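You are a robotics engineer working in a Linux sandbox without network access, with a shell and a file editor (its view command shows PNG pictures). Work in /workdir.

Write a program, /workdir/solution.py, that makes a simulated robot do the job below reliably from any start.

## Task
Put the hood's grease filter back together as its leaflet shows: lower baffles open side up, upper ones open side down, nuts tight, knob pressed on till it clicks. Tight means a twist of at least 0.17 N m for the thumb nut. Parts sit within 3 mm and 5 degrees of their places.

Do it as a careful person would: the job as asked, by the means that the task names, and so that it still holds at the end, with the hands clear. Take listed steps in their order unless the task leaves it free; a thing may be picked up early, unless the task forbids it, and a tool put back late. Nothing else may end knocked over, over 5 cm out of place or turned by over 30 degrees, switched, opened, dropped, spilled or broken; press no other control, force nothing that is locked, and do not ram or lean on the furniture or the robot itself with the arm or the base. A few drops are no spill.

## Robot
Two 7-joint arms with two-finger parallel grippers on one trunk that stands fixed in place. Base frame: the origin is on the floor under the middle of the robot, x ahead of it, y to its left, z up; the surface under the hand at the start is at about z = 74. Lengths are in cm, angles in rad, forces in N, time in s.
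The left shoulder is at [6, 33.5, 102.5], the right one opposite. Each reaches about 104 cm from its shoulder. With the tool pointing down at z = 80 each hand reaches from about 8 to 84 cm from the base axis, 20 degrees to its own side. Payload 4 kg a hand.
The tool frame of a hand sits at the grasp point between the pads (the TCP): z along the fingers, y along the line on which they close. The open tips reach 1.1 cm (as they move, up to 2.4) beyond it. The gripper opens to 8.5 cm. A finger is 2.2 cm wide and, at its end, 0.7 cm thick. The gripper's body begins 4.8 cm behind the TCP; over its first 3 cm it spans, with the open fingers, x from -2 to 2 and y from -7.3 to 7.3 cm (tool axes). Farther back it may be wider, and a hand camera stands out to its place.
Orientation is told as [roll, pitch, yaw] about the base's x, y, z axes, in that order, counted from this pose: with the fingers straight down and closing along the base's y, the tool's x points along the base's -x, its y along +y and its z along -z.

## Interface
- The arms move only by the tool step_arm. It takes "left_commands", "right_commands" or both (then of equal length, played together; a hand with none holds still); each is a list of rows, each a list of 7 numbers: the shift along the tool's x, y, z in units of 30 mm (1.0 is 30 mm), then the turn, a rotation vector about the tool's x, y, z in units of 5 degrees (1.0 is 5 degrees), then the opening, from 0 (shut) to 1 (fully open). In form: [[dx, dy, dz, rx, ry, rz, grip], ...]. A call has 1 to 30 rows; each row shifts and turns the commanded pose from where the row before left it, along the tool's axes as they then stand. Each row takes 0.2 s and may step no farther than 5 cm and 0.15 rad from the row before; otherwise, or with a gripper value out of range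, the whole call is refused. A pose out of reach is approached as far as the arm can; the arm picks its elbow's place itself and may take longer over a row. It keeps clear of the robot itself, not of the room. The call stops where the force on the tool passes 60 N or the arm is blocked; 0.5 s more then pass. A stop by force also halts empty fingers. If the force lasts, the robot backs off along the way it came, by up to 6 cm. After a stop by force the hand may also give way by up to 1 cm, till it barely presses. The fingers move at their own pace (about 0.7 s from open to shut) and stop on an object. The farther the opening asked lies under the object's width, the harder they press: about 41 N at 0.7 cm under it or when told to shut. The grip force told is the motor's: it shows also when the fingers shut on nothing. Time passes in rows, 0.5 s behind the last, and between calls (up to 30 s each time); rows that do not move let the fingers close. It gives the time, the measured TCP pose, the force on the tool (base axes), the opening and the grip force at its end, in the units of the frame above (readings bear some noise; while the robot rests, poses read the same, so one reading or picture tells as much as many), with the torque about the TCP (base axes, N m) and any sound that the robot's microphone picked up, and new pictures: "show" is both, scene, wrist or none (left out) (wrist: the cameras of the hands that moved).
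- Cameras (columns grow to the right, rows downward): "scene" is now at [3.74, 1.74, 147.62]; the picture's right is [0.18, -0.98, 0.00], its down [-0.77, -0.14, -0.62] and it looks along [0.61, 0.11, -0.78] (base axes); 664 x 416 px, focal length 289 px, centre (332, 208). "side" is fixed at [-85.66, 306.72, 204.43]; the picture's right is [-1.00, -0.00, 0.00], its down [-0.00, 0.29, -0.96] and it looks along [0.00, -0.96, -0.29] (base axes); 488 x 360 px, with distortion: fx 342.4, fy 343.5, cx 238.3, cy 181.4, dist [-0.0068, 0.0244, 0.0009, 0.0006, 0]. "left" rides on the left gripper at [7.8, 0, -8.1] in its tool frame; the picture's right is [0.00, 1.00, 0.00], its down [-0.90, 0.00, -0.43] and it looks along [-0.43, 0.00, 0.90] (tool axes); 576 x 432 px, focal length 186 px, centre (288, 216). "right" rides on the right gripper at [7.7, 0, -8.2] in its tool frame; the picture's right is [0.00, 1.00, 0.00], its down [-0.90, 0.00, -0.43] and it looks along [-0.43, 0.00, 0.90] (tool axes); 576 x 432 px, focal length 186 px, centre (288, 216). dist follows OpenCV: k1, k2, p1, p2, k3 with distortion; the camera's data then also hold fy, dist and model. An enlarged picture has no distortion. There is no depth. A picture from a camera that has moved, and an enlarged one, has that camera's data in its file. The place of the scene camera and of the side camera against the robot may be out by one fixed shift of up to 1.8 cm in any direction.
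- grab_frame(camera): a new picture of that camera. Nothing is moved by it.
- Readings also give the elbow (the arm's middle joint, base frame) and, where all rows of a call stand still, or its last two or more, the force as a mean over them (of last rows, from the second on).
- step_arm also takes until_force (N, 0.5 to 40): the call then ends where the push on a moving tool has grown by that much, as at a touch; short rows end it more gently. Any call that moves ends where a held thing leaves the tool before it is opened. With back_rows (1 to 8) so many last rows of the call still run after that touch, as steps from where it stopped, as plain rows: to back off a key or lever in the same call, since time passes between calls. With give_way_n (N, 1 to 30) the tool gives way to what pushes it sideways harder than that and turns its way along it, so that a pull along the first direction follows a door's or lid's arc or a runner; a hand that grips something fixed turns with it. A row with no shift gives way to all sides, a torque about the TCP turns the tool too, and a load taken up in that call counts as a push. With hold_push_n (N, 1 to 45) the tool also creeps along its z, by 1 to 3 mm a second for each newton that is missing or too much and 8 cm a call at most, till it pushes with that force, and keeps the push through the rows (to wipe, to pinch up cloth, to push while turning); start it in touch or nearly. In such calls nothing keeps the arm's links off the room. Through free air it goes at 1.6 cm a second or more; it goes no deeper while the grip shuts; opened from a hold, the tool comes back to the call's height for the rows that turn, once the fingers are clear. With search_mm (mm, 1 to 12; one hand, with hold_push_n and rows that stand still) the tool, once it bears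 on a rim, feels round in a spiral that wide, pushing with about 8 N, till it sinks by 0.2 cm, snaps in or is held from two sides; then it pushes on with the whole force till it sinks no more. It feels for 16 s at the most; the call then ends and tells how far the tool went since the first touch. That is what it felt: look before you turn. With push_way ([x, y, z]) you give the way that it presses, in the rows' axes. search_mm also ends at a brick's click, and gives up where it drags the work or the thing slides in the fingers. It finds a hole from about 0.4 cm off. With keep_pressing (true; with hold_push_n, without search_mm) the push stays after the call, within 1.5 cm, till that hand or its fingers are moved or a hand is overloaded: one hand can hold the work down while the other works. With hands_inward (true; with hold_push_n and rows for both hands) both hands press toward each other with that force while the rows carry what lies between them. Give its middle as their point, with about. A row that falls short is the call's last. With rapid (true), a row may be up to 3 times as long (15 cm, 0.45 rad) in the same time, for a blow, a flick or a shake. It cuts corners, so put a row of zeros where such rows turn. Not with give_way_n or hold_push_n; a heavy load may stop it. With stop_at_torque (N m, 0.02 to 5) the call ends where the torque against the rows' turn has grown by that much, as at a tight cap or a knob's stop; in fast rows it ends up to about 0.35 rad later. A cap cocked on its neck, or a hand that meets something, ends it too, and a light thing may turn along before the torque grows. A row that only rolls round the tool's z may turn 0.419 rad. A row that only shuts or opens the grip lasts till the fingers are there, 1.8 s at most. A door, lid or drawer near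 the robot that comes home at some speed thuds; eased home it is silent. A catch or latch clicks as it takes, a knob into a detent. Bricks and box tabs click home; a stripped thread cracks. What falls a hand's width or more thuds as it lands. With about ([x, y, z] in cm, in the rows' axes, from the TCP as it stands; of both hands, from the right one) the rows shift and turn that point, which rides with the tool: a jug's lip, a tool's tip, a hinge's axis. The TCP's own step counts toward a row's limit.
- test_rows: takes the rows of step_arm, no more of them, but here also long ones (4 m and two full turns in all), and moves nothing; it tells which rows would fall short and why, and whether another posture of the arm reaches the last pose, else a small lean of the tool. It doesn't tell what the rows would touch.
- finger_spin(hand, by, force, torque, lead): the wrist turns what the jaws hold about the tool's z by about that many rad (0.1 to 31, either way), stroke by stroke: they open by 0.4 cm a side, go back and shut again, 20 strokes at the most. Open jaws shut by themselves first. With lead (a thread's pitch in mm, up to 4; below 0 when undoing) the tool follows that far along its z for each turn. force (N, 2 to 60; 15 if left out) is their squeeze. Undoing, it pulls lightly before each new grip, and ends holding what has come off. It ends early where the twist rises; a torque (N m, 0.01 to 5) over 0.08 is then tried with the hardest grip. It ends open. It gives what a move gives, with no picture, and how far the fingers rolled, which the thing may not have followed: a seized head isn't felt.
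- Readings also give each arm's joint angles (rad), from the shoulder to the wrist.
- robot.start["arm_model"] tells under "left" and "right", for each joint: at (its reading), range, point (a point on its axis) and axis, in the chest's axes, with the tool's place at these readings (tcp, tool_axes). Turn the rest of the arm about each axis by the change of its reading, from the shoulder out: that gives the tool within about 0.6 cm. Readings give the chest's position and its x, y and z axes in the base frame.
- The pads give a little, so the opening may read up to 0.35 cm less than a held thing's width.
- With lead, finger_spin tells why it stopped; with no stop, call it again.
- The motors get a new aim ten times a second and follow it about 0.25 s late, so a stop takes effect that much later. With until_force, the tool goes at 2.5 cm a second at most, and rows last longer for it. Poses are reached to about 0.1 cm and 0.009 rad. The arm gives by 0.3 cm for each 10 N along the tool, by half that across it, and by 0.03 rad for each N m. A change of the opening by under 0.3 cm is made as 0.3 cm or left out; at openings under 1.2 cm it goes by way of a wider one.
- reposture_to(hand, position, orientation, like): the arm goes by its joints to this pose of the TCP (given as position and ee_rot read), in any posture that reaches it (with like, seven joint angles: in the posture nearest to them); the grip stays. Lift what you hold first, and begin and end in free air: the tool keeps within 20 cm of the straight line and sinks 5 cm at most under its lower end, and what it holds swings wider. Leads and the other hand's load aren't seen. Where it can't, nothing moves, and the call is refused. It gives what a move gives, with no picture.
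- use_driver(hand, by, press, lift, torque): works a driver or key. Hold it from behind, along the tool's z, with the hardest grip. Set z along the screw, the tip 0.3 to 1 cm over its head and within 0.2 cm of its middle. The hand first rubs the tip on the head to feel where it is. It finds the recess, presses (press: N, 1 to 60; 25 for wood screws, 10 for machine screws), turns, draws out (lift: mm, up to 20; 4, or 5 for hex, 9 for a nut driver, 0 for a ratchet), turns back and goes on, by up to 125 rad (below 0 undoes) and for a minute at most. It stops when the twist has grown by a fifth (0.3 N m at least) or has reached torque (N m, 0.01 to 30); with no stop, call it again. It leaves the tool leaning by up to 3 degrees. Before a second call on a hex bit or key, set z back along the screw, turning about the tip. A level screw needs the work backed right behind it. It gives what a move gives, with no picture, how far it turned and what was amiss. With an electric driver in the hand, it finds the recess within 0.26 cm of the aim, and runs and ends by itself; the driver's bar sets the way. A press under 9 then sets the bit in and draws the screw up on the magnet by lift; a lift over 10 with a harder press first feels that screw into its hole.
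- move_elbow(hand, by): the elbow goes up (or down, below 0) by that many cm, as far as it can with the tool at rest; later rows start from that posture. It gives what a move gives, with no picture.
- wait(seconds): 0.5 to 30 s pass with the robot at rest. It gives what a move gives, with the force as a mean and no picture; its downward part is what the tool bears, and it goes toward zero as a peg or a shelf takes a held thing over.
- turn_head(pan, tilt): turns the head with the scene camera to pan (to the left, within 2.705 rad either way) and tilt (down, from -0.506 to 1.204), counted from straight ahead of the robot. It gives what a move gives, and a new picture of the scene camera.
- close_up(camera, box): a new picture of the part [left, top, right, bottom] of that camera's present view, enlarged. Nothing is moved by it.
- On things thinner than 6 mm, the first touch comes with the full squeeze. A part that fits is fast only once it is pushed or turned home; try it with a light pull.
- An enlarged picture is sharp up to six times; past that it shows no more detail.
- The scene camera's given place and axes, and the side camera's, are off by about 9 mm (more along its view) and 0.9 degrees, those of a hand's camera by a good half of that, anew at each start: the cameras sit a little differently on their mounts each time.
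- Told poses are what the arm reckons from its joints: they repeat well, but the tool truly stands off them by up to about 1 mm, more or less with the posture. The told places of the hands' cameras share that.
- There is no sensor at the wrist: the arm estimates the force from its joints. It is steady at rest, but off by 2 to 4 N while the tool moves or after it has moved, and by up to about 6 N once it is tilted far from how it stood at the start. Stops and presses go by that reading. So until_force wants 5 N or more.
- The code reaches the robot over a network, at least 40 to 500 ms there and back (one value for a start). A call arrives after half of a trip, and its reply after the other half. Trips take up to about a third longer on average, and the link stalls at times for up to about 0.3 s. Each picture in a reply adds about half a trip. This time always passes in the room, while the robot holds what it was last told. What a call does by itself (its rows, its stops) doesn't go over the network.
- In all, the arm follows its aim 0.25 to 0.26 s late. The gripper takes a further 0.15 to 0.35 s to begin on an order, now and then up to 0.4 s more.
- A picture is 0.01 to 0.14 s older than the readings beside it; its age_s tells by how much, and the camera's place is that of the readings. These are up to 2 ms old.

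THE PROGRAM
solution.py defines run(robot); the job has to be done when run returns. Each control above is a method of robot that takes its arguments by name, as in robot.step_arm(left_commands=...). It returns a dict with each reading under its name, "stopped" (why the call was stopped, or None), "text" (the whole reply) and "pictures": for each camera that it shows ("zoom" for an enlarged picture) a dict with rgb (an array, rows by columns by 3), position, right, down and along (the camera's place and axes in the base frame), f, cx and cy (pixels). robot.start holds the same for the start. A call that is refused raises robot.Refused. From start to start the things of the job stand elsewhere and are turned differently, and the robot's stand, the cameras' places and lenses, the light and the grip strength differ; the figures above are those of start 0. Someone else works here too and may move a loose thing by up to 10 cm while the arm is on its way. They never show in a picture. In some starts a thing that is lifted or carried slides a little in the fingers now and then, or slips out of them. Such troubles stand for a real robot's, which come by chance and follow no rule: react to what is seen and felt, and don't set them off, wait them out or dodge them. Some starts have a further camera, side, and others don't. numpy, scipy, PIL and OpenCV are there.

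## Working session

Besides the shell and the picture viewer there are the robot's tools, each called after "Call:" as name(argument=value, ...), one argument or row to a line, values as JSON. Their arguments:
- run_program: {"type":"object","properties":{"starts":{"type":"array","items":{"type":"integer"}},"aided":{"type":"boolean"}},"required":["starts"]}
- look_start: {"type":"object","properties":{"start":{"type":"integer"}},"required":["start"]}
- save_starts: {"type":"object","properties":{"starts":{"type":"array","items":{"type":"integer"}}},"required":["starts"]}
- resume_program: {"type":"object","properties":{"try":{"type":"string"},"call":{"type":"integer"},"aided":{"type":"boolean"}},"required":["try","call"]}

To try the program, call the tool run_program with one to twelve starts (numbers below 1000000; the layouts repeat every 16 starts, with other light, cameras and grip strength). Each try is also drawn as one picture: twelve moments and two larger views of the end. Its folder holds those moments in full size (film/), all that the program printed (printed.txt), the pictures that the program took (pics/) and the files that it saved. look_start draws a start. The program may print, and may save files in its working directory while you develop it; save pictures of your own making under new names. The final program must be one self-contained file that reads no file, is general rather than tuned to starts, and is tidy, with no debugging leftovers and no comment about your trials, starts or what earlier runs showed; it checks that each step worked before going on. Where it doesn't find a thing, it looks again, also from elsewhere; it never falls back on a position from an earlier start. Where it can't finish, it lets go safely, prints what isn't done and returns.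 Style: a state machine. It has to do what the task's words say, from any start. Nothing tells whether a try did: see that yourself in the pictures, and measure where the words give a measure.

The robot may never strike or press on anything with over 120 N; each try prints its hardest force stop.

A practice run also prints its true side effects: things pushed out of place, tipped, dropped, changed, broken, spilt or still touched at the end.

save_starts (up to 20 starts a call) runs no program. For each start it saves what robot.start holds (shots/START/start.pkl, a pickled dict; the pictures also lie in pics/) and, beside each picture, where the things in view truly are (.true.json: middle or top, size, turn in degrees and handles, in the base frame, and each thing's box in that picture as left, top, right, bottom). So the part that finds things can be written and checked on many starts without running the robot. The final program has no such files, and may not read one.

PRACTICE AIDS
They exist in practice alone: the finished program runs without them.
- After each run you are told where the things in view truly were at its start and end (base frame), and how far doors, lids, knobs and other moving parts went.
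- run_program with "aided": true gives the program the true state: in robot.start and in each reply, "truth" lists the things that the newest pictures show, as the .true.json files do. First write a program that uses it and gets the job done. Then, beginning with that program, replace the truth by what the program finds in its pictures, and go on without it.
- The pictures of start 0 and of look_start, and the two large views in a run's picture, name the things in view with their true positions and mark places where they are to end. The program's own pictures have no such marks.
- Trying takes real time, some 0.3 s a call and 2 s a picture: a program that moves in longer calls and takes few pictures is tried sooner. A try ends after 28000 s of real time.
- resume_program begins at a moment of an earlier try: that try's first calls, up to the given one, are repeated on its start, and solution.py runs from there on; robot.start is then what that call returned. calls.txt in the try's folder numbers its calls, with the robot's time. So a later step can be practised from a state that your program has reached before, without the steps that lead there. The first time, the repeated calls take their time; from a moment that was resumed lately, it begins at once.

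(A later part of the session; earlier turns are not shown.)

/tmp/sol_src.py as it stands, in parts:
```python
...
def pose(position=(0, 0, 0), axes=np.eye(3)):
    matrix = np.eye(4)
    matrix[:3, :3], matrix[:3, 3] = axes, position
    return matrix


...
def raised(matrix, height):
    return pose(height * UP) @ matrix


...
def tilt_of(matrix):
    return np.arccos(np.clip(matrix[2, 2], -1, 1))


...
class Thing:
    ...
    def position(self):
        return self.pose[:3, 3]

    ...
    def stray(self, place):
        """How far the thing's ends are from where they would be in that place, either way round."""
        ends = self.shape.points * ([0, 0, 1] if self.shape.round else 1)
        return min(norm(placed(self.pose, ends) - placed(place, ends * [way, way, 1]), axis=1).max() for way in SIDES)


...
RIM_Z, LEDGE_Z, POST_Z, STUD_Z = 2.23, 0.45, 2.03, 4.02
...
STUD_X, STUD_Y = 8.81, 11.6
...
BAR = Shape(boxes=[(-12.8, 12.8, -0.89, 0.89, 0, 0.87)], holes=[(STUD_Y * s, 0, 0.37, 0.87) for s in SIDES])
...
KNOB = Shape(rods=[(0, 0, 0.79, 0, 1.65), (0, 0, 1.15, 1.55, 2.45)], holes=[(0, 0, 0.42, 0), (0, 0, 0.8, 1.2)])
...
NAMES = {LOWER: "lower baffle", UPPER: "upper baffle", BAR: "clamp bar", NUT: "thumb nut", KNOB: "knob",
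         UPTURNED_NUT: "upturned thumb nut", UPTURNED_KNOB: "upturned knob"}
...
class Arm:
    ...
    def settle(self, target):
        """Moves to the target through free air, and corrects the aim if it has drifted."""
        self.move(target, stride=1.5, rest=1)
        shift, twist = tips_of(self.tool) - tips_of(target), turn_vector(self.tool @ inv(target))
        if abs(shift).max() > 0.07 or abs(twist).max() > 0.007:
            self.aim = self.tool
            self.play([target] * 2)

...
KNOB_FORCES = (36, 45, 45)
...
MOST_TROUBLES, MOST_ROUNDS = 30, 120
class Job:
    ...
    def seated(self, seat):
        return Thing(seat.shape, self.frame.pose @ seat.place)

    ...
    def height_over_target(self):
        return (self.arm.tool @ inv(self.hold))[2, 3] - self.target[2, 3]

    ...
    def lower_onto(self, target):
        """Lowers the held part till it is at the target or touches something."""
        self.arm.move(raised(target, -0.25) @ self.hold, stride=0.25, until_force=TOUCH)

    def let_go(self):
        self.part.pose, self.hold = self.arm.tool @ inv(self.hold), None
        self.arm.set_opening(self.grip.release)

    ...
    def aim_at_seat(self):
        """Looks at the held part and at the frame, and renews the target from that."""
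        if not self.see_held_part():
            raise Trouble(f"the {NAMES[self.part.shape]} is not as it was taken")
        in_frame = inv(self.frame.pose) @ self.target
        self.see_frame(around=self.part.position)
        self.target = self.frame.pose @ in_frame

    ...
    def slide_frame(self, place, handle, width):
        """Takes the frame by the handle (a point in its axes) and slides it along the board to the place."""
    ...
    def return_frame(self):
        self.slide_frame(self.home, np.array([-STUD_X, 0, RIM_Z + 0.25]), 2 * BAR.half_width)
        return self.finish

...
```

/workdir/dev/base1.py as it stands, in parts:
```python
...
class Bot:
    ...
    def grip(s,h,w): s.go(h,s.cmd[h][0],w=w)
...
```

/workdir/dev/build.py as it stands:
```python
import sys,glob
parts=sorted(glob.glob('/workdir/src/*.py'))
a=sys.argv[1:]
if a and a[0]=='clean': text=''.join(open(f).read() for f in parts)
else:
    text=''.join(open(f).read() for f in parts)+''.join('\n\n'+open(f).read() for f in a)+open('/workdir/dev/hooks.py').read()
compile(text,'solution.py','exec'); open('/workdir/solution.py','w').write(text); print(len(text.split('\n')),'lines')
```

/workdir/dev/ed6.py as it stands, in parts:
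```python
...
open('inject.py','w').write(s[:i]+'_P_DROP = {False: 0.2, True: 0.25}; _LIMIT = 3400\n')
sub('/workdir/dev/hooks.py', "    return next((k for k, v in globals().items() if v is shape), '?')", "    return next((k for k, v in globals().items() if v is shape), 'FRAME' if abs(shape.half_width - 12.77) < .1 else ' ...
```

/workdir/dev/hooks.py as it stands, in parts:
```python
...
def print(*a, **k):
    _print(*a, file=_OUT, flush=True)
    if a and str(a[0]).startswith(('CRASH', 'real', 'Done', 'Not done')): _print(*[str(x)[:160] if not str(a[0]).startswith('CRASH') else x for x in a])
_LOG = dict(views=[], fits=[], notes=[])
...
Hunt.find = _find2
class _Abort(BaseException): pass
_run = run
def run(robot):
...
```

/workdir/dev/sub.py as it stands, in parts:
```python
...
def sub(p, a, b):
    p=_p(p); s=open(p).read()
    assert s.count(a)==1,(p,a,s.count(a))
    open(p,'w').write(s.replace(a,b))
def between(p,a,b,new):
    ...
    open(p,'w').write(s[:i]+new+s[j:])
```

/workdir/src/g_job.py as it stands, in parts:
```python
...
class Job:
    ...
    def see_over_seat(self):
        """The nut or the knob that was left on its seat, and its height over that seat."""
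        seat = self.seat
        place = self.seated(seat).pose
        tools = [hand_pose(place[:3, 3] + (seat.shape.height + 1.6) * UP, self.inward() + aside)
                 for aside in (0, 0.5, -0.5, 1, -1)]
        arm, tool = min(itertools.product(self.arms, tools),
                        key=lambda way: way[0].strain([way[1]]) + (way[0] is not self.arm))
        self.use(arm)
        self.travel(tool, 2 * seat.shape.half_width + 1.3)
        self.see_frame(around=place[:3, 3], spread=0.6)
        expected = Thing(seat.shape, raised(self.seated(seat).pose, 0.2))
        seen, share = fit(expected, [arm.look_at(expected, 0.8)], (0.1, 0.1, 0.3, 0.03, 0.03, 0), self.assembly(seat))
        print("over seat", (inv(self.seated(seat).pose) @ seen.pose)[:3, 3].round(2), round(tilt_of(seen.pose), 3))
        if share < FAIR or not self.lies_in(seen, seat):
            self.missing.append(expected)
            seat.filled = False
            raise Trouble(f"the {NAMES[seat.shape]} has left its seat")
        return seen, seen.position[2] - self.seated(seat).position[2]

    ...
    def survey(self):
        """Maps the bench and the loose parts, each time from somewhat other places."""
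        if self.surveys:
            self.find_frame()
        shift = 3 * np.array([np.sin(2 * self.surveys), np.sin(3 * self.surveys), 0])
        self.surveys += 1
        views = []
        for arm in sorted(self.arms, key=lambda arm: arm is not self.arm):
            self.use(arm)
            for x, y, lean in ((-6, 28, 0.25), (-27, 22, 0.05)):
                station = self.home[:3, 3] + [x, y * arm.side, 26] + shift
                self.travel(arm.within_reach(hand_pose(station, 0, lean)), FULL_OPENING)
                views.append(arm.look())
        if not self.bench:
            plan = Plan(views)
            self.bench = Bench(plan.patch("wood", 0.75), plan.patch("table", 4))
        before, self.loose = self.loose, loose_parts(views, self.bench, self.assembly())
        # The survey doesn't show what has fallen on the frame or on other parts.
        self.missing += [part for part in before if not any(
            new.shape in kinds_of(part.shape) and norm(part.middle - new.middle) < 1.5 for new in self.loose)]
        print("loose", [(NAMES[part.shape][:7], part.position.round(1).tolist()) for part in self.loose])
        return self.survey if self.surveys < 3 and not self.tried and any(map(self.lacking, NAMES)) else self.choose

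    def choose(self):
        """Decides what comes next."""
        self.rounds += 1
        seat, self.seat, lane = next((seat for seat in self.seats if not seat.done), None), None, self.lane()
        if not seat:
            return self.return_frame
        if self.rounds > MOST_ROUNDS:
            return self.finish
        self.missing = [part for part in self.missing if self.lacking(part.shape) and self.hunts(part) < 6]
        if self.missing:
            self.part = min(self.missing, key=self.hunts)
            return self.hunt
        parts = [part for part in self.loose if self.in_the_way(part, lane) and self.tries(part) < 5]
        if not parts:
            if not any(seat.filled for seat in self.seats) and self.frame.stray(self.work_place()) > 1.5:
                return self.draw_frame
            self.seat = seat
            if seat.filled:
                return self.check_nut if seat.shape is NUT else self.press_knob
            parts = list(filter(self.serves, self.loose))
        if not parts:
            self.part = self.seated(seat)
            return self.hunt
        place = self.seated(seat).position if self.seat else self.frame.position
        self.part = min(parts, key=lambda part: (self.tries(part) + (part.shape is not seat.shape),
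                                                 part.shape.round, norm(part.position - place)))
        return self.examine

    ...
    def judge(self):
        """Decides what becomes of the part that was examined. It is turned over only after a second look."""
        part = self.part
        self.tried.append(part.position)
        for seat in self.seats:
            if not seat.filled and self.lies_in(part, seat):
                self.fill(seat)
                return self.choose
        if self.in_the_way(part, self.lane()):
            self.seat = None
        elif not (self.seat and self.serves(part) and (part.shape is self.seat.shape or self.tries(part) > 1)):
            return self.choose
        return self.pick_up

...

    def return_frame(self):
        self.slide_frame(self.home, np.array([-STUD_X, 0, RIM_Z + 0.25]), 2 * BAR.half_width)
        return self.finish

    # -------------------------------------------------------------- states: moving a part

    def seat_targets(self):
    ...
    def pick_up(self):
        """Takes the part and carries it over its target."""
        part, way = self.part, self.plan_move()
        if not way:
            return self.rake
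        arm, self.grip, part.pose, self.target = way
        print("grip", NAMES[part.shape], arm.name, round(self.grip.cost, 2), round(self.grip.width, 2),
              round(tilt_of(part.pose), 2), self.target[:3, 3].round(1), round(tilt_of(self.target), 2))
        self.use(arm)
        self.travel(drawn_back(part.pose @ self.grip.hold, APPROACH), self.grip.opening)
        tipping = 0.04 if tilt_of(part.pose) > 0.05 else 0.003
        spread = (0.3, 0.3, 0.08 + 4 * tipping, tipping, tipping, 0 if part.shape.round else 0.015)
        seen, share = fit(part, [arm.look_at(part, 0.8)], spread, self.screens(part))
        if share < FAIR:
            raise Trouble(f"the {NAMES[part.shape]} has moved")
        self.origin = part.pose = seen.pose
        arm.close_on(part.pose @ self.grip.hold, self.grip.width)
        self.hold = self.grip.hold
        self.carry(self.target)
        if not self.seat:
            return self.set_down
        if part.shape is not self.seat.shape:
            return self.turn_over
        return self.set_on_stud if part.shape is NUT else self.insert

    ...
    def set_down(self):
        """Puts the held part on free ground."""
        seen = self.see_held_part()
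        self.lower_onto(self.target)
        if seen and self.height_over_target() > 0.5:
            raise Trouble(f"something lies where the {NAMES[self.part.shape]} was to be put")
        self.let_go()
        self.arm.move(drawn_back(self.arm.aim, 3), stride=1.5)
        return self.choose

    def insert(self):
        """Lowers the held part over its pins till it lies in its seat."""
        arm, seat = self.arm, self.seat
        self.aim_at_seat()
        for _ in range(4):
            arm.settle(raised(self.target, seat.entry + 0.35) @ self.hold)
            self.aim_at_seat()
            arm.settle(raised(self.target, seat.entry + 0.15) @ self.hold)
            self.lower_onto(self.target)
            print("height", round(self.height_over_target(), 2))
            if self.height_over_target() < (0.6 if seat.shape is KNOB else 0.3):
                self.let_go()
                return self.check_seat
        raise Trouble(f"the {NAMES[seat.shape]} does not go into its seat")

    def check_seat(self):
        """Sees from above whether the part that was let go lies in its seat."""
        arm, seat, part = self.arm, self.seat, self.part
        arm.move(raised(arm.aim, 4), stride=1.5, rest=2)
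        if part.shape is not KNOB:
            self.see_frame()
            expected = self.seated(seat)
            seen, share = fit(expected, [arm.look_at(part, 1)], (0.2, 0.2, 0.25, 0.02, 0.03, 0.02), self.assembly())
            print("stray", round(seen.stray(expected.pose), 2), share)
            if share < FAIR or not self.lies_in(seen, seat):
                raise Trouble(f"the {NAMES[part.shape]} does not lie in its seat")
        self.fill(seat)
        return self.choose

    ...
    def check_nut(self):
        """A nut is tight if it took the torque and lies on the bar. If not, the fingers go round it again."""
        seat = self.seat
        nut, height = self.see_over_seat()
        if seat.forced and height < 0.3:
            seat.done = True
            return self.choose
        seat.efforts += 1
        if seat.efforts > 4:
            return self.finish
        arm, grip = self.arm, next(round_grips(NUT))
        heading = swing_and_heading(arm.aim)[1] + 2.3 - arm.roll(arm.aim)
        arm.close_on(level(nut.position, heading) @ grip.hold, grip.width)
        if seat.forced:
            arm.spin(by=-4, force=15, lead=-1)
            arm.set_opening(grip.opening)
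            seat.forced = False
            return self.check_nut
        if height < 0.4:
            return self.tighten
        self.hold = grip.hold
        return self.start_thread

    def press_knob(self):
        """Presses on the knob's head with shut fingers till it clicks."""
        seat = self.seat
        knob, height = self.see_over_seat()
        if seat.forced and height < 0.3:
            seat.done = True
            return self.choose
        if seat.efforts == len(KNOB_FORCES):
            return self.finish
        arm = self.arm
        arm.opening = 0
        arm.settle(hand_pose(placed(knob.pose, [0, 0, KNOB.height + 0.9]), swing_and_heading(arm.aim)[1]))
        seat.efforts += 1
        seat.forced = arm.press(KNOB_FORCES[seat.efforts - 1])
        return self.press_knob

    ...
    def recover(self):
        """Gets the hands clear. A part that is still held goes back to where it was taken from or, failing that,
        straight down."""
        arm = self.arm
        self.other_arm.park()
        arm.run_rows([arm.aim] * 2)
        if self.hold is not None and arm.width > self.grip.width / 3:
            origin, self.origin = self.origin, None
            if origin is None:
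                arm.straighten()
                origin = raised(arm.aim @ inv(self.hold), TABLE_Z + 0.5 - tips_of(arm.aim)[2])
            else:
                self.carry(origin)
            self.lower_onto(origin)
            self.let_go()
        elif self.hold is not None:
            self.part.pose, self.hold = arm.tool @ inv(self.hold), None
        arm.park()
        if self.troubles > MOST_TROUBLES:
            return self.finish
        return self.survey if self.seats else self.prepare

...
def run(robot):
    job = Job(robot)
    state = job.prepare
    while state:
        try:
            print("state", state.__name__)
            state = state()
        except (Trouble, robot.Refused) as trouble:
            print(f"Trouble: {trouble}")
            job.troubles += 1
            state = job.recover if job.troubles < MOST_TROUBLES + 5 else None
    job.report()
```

```bash
cd /workdir; cat src/e_arm.py; cat dev/sub.py
```

```text
# ------------------------------------------------------------------ the arms

FULL_OPENING = 8.53
TIP = 2.4
TOUCH = 7
CARRY_Z = BOARD_Z + 5.3
DOWNWARD, TOLD_AXES = np.diag([1.0, -1.0, -1.0]), np.diag([-1.0, 1.0, -1.0])


def hand_pose(tips, heading, lean=0.0):
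    """The TCP's pose with the fingertips here, the camera toward the heading and the fingers leaning that way."""
    return pose(tips, turn(heading * UP) @ turn([0, -lean, 0]) @ DOWNWARD) @ pose([0, 0, -TIP])


def tips_of(tool):
    return placed(tool, [0, 0, TIP])


def drawn_back(tool, length):
    return tool @ pose([0, 0, -length])


def swing_and_heading(tool):
    """The tool's lean from straight down as a rotation vector, and its heading once that lean is undone."""
    axis = np.array([tool[1, 2], -tool[0, 2], 0])
    return unit(axis) * lean_of(tool), np.arctan2(tool[1, 0] + tool[0, 1], tool[0, 0] - tool[1, 1])


def lean_of(tool):
    return np.pi - tilt_of(tool)


class Arm:
    """One arm: it keeps track of the commanded pose and turns target poses into rows."""

    UPPER_ARM, FOREARM, WRIST_LENGTH = 42.1, 31.4, 31.0
    NEAREST, REACH, ELBOW_ROOM = 30.0, 72.5, 38.0
    ROLL_RANGE, LEAN_RANGE = 2.55, 1.1

    def __init__(self, robot, name):
        self.robot, self.name = robot, name
        self.side = 1 if name == "left" else -1
        self.shoulder = np.array([6, 33.5 * self.side, 102.5])
        self.reply = robot.start
        self.aim, self.opening = self.tool, min(self.width, FULL_OPENING)
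        self.mount_error, self.wood_tint = np.eye(4), None
        self.camera_mount = inv(self.tool) @ View(robot.start["pictures"][name]).told
        self.rest, self.rest_angles = hand_pose((46, 37 * self.side, 99), 0), None
        self.stuck = False

    def reading(self, name):
        return self.reply[f"{self.name}_{name}"]

    @property
    def tool(self):
        axes = Rotation.from_euler("xyz", self.reading("ee_rot")).as_matrix() @ TOLD_AXES
        return pose(self.reading("position"), axes)

    @property
    def width(self):
        return self.reading("gripper_width")

    def bearing(self, tool):
        return np.arctan2(tool[1, 3] - self.shoulder[1], tool[0, 3] - self.shoulder[0])

    def roll(self, tool, near=0.0):
        """The heading against the arm's own direction, which is about what the last joint takes."""
        return near + wrapped(swing_and_heading(tool)[1] - self.bearing(tool) - near)

    def stretch(self, tool):
        return norm(placed(tool, [0, 0, -self.WRIST_LENGTH]) - self.shoulder)

    def elbow_out(self):
        return self.side * self.reading("elbow")[1]

    def elbow_swing(self):
        """How far the elbow has swung outward from the upright plane through the shoulder and the wrist."""
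        wrist = placed(self.tool, [0, 0, -self.WRIST_LENGTH])
        return self.side * unit(np.cross(UP, wrist - self.shoulder)) @ (self.reading("elbow") - self.shoulder)

    @property
    def tangled(self):
        """Whether the arm is stuck or its wrist has folded over. Only a move by the joints leads out of that."""
        *_, twist, bend, _ = self.reading("joint angles")
        return self.stuck or bend < -0.1 or abs(twist) > 2

    def strain(self, tools):
        """How awkward the worst pose of each row is with the elbow held high; infinite if one is out of reach."""
        x, y, fingers, position = np.moveaxis(np.asarray(tools)[..., :3, :], -1, 0)
        wrist = position - self.WRIST_LENGTH * fingers - self.shoulder
        stretch, hinge = norm(wrist, axis=-1), unit(np.cross(UP, wrist))
        along = (self.UPPER_ARM ** 2 - self.FOREARM ** 2 + stretch ** 2) / (2 * stretch)
        across = np.sqrt(np.maximum(self.UPPER_ARM ** 2 - along ** 2, 0))
        elbow = along[..., None] * unit(wrist) + across[..., None] * np.cross(unit(wrist), hinge)
        bend = np.cross(unit(wrist - elbow), fingers)
        roll = abs(np.arctan2((bend * x).sum(axis=-1), -(bend * y).sum(axis=-1)))
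        possible = ((self.NEAREST < stretch) & (stretch < self.REACH) & (roll < self.ROLL_RANGE)
                    & ((bend * hinge).sum(axis=-1) > 0.05) & (-fingers[..., 2] > np.cos(self.LEAN_RANGE)))
        crossing, elbow_out = np.maximum([-self.side * position[..., 1], self.side * elbow[..., 1]], 0)
        costs = (stretch / self.REACH) ** 12 + (roll / self.ROLL_RANGE) ** 4 + crossing / 15 + elbow_out / 4
        return np.where(possible, costs, np.inf).max(axis=-1)

    def within_reach(self, tool):
        """The pose, moved toward the shoulder or away from it as far as needed."""
        way = placed(tool, [0, 0, -self.WRIST_LENGTH]) - self.shoulder
        least, most = np.sqrt(np.maximum(np.square([self.NEAREST, self.REACH - 1]) - way[2] ** 2, 0))
        out = norm(way[:2])
        return pose(unit(way * [1, 1, 0]) * (np.clip(out, max(least, way[2] + 5), most) - out)) @ tool

    def path(self, targets, stride):
        """Poses through the targets, with the tips on straight lines and the roll kept off its limit."""
        roll = self.roll(self.aim, near=-self.side * self.reading("joint angles")[6])
        stops = []
        for tool in (self.aim, *targets):
            straight_on = not stops or abs(self.roll(tool, near=roll) - roll) < 0.5
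            roll = self.roll(tool, near=roll if straight_on else 0)
            stops.append(np.r_[tips_of(tool), swing_and_heading(tool)[0], self.bearing(tool) + roll])
        poses = []
        for start, end in zip(stops, stops[1:]):
            step = end - start
            count = int(max(norm(step[:3]) / stride, (norm(step[3:6]) + abs(step[6])) / 0.12)) + 1
            poses += [pose(at[:3], turn(at[3:6])) @ hand_pose((0, 0, 0), at[6])
                      for at in np.linspace(start, end, count + 1)[1:]]
        return poses

    def run_rows(self, poses, **options):
        """Runs the rows through these poses and goes on from where the tool then is. Tells whether they ended
        at a touch that was asked for."""
        steps = [inv(a) @ b for a, b in zip([self.aim, *poses], poses)]
        rows = [[*map(float, step[:3, 3] / 3), *map(float, np.degrees(turn_vector(step)) / 5),
                 float(self.opening / FULL_OPENING)] for step in steps]
        self.reply = self.robot.step_arm(**{f"{self.name}_commands": rows}, **options)
        self.aim, stopped = self.tool, self.reply["stopped"]
        if stopped and "as much as was asked" not in stopped:
            raise Trouble(stopped)
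        return bool(stopped)

    def play(self, poses, **options):
        """Like run_rows, but the last pose has to be reached, and stays the aim."""
        if self.run_rows(poses, **options):
            return True
        miss = norm(self.tool[:3, 3] - poses[-1][:3, 3])
        if miss > 1 or norm(turn_vector(self.tool @ inv(poses[-1]))) > 0.1:
            self.stuck = True
            raise Trouble(f"the {self.name} arm fell short of its aim")
        if miss < 0.5:
            self.aim = poses[-1]
        return False

    def move(self, *targets, stride=3.5, rest=0, **options):
        """Moves through the targets. Tells whether a touch that was asked for ended the move.

        Turning the hand swings the elbow out toward the walls, so it is done in stages with a check after each.
        """
        poses = self.path(targets, stride)
        poses += poses[-1:] * rest
        while poses:
            turning = [2 * norm(a[:3, 2] - b[:3, 2]) + norm(turn_vector(inv(a) @ b))
                       for a, b in zip([self.aim, *poses], poses)]
            most_turning = 1.3 if self.elbow_out() < self.ELBOW_ROOM - 5 else 0.6
            effort = np.cumsum(np.maximum(np.divide(turning, most_turning), 1 / (28 if options else 20)))
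            count = max((effort <= effort[-1] / np.ceil(effort[-1])).sum(), 1)
            if self.play(poses[:count], **options):
                return True
            poses, swing = poses[count:], self.elbow_swing()
            if self.tool[2, 3] > BOARD_Z + 7 and (abs(swing) > 12 or swing > 2 and self.elbow_out() > self.ELBOW_ROOM):
                self.raise_elbow()
        return False

    def settle(self, target):
        """Moves to the target through free air, and corrects the aim if it has drifted."""
        self.move(target, stride=1.5, rest=1)
        shift, twist = tips_of(self.tool) - tips_of(target), turn_vector(self.tool @ inv(target))
        if abs(shift).max() > 0.07 or abs(twist).max() > 0.007:
            self.aim = self.tool
            self.play([target] * 2)

    def set_opening(self, opening):
        self.opening = opening
        self.play([self.aim])

    def close_on(self, tool, width):
        """Brings the open fingers in along their own axis and shuts them on something of this width."""
        self.settle(drawn_back(tool, 1.8))
        if self.move(tool, stride=0.6, until_force=TOUCH + 2) and norm(self.tool[:3, 3] - tool[:3, 3]) > 0.25:
            raise Trouble("the fingers met something on their way in")
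        self.set_opening(0)
        if not max(width - 0.45, width / 3) < self.width < width + 0.25:
            raise Trouble(f"the fingers hold {self.width} cm, not {width:.1f} cm")

    def press(self, force):
        """Pushes along the fingers with this force and draws back. Tells whether a click was heard."""
        self.run_rows([self.aim] * 20, hold_push_n=force)
        heard = "heard" in self.reply["text"]
        self.draw_back()
        return heard

    def draw_back(self):
        self.run_rows([drawn_back(self.aim, length) for length in (1.5, 3, 4.5, 4.5)])

    def raise_elbow(self):
        self.reply = self.robot.move_elbow(hand=self.name, by=15)

    def reposture(self, tool, angles):
        """Goes to about this pose in free air by the joints, in the posture nearest to these angles."""
        orientation = Rotation.from_matrix(tool[:3, :3] @ TOLD_AXES).as_euler("xyz").tolist()
        for rise in (0, 0.3, 0.6, 0.9, 3):
            try:
                self.reply = self.robot.reposture_to(hand=self.name, position=raised(tool, rise)[:3, 3].tolist(),
                                                     orientation=orientation, like=list(angles))
            except self.robot.Refused:
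                continue
            self.aim, self.stuck = self.tool, False
            return
        raise Trouble(f"the {self.name} arm finds no way to its aim")

    def straighten(self):
        """Brings the hand upright over everything on the bench, by the joints if it is tangled or leans far."""
        by_joints = self.rest_angles and (self.tangled or lean_of(self.aim) > self.LEAN_RANGE)
        rise = max(CARRY_Z + (7 if by_joints else 3) - tips_of(self.aim)[2], 0)
        self.run_rows(self.path([raised(self.aim, rise)], 3.5))
        if by_joints:
            self.reposture(self.within_reach(hand_pose(tips_of(drawn_back(self.aim, 8)), 0)), self.rest_angles)
        else:
            self.move(self.within_reach(hand_pose(tips_of(self.aim), swing_and_heading(self.aim)[1])))

    def park(self):
        """Lets go, and goes to the resting pose. Joints that have wound up go back to the first resting posture."""
        if norm(self.aim[:3, 3] - self.rest[:3, 3]) < 1:
            return
        if self.opening < self.width - 0.1:
            self.set_opening(max(self.width + 0.6, 1.25))
        self.draw_back()
        self.straighten()
        self.move(self.rest)
        self.rest_angles = self.rest_angles or self.reading("joint angles")
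        if abs(np.subtract(self.reading("joint angles"), self.rest_angles)).max() > 1.8:
            self.reposture(self.rest, self.rest_angles)

    def spin(self, **options):
        """Turns what is between the jaws, stroke by stroke. Gives the reason why that stopped, if any."""
        self.reply = self.robot.finger_spin(hand=self.name, **options)
        self.aim, self.opening = self.tool, self.width
        return self.reply["stopped"] or ""

    def look(self, points=None):
        """A picture from the hand's camera, enlarged to these points if there are any."""
        if points is None:
            picture = self.robot.grab_frame(camera=self.name)["pictures"][self.name]
        else:
            picture = self.robot.close_up(camera=self.name, box=self.box_round(points))["pictures"]["zoom"]
        return View(picture, self.mount_error, Thing(gripper_shape(round(self.width, 1)), self.tool), self.wood_tint)

    def box_round(self, points):
        whole = View(self.robot.start["pictures"][self.name])
        whole.camera = self.tool @ self.camera_mount @ self.mount_error
        pixels = np.clip(whole.project(points), 0, whole.size)
        low, high = pixels.min(axis=0), pixels.max(axis=0)
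        size = whole.size * np.clip(1.1 * ((high - low) / whole.size).max(), 0.2, 1)
        corner = np.clip((low + high - size) / 2, 0, whole.size - size)
        return [int(round(value)) for value in (*corner, *(corner + size))]

    def look_at(self, thing, margin):
        corners = np.array(list(itertools.product(SIDES, SIDES, [0]))) * margin
        return self.look((thing.points()[::5, None] + corners).reshape(-1, 3))

    def viewpoint(self, point, distance, heading=0.0, lean=0.3):
        """The pose from which the camera sees the point clear of the fingers."""
        tool = hand_pose((0, 0, 0), heading, lean)
        camera = tool @ self.camera_mount
        sight = camera[:3, :3] @ [0, -0.31, 0.95]
        return self.within_reach(pose(point - distance * sight - camera[:3, 3]) @ tool)


def _p(p): return p if '/' in p else '/workdir/src/' + (p if p.endswith('.py') else p + '.py')
def sub(p, a, b):
    p=_p(p); s=open(p).read()
    assert s.count(a)==1,(p,a,s.count(a))
    open(p,'w').write(s.replace(a,b))
def between(p,a,b,new):
    p=_p(p); s=open(p).read(); i=s.index(a); j=s.index(b,i) if b else len(s)
    open(p,'w').write(s[:i]+new+s[j:])
```

```bash
cd /workdir; cp -r src old/src_025; grep -h -o "heard[^|]*" runs/02[15]*/trace.txt runs/019*/trace.txt | sed 's/[0-9.]\+/N/g' | sort | uniq -c | sort -rn | head; cd dev; cat > ed7.py <<'EOF'
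from sub import *
sub('g_job', '''        print("over seat", (inv(self.seated(seat).pose) @ seen.pose)[:3, 3].round(2), round(tilt_of(seen.pose), 3))
''', '')
sub('g_job', '''        print("loose", [(NAMES[part.shape][:7], part.position.round(1).tolist()) for part in self.loose])
''', '')
sub('g_job', '''        print("grip", NAMES[part.shape], arm.name, round(self.grip.cost, 2), round(self.grip.width, 2),
              round(tilt_of(part.pose), 2), self.target[:3, 3].round(1), round(tilt_of(self.target), 2))
''', '')
sub('g_job', '''            print("stray", round(seen.stray(expected.pose), 2), share)
''', '')
sub('g_job', '''        print("height", round(self.height_over_target(), 2))
        self.fill''', '''        self.fill''')
sub('g_job', '''            print("state", state.__name__)
''', '')
between('g_job', '''        """Lowers the held part over its pins till it lies in its seat."""''', '''                self.let_go()
                return self.check_seat''', '''        """Lowers the held part over its pins till it lies in its seat. If they keep it out, it feels about a little."""
        arm, seat = self.arm, self.seat
        self.aim_at_seat()
        for shift in ((0, 0), (0, 0), (0.15, 0), (-0.15, 0), (0, 0.15), (0, -0.15)):
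            arm.settle(raised(self.target, seat.entry + 0.35) @ self.hold)
            self.aim_at_seat()
            aim = self.target @ pose([*shift, 0])
            arm.settle(raised(aim, seat.entry + 0.15) @ self.hold)
            self.lower_onto(aim)
            if self.height_over_target() < (0.6 if seat.shape is KNOB else 0.3):
''')
sub('g_job', '''        if not seat:
            return self.return_frame
        if self.rounds > MOST_ROUNDS:
            return self.finish
''', '''        if not seat or self.rounds > MOST_ROUNDS:
            return self.return_frame
''')
sub('g_job', '''    def return_frame(self):
        self.slide_frame(self.home, np.array([-STUD_X, 0, RIM_Z + 0.25]), 2 * BAR.half_width)
        return self.finish
''', '''    def return_frame(self):
        """Ends the work: once both clamp bars are on, the frame is pushed back by the near one."""
        if sum(seat.shape is BAR and seat.filled for seat in self.seats) == 2:
            self.slide_frame(self.home, np.array([-STUD_X, 0, RIM_Z + 0.25]), 2 * BAR.half_width)
        return self.finish
''')
sub('g_job', '''        if seat.efforts > 4:
            return self.finish
''', '''        if seat.efforts > 4:
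            return self.return_frame
''')
sub('g_job', '''        if seat.efforts == len(KNOB_FORCES):
            return self.finish
''', '''        if seat.efforts == len(KNOB_FORCES):
            return self.return_frame
''')
sub('g_job', '''        if self.troubles > MOST_TROUBLES:
            return self.finish
''', '''        if self.troubles > MOST_TROUBLES:
            return self.return_frame
''')
sub('/workdir/dev/hooks.py', '''class _Abort(BaseException): pass
''', '''def _wrap(name, before=None, after=None):
    inner = getattr(Job, name)
    def outer(self, *a, **k):
        if before: before(self)
        out = inner(self, *a, **k)
        if after: after(self, out, *a)
        return out
    outer.__name__ = name; setattr(Job, name, outer)
for _s in ('prepare survey choose examine hunt judge draw_frame return_frame pick_up turn_over rake set_down insert check_seat '
           'set_on_stud start_thread tighten check_nut press_knob recover finish').split():
    _wrap(_s, lambda j, s=_s: print('state', s))
_wrap('survey', after=lambda j, out: print('loose', [(NAMES[p.shape][:7], p.position.round(1).tolist()) for p in j.loose]))
_wrap('plan_move', after=lambda j, w: w and print('grip', NAMES[j.part.shape], w[0].name, round(w[1].cost, 2), round(w[1].width, 2), round(tilt_of(w[2]), 2), w[3][:3, 3].round(1), round(tilt_of(w[3]), 2)))
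_wrap('lower_onto', after=lambda j, out, t: j.seat and abs(t[2, 3] - j.target[2, 3]) < .05 and print('height', round(j.height_over_target(), 2)))
_wrap('start_thread', lambda j: j.target is not None and print('height', round(j.height_over_target(), 2)))
_wrap('see_over_seat', after=lambda j, out: print('over seat', (inv(j.seated(j.seat).pose) @ out[0].pose)[:3, 3].round(2), round(tilt_of(out[0].pose), 3)))
_wrap('check_seat', after=lambda j, out: j.seat.shape is not KNOB and print('stray', round(Thing(j.seat.shape, _LOG['fits'][-1]['result']).stray(j.seated(j.seat).pose), 2), _LOG['fits'][-1]['q']))
class _Abort(BaseException): pass
''')
EOF
python3 ed7.py; cd ..; grep -n "print" src/*.py; awk 'length>120 {print FILENAME": "FNR}' src/*.py
```

```text
     25 heard: snap
src/g_job.py:622:        print("Not done: " + ", ".join(undone) if undone else "Done: the filter is together.")
src/g_job.py:632:            print(f"Trouble: {trouble}")
```

```bash
cd /workdir; cat > dev/unused.py <<'EOF'
import ast,re,sys,glob,collections
src=''.join(open(f).read() for f in sorted(glob.glob('/workdir/src/*.py')))
tree=ast.parse(src)
loads=collections.Counter()
for n in ast.walk(tree):
    if isinstance(n,ast.Name) and isinstance(n.ctx,ast.Load): loads[n.id]+=1
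    if isinstance(n,ast.Attribute) and isinstance(n.ctx,ast.Load): loads[n.attr]+=1
defs=set()
for n in ast.walk(tree):
    if isinstance(n,(ast.FunctionDef,ast.ClassDef)): defs.add(n.name)
    if isinstance(n,ast.Name) and isinstance(n.ctx,ast.Store): defs.add(n.id)
    if isinstance(n,ast.Attribute) and isinstance(n.ctx,ast.Store): defs.add(n.attr)
    if isinstance(n,ast.alias): defs.add(n.asname or n.name)
print('never loaded:',sorted(d for d in defs if not loads[d]))
for f in ast.walk(tree):
    if isinstance(f,ast.FunctionDef):
        used={n.id for n in ast.walk(f) if isinstance(n,ast.Name) and isinstance(n.ctx,ast.Load)}
        st={n.id for n in ast.walk(f) if isinstance(n,ast.Name) and isinstance(n.ctx,ast.Store)}|{a.arg for a in f.args.args}
        u=st-used-{'_','self'}
        if u: print(f.name,u)
print([i+1 for i,l in enumerate(src.split('\n')) if len(l)>120 or l!=l.rstrip()])
EOF
python3 dev/unused.py; python3 dev/build.py
```

```text
never loaded: ['_', '__init__', 'run']
[]
1905 lines
```

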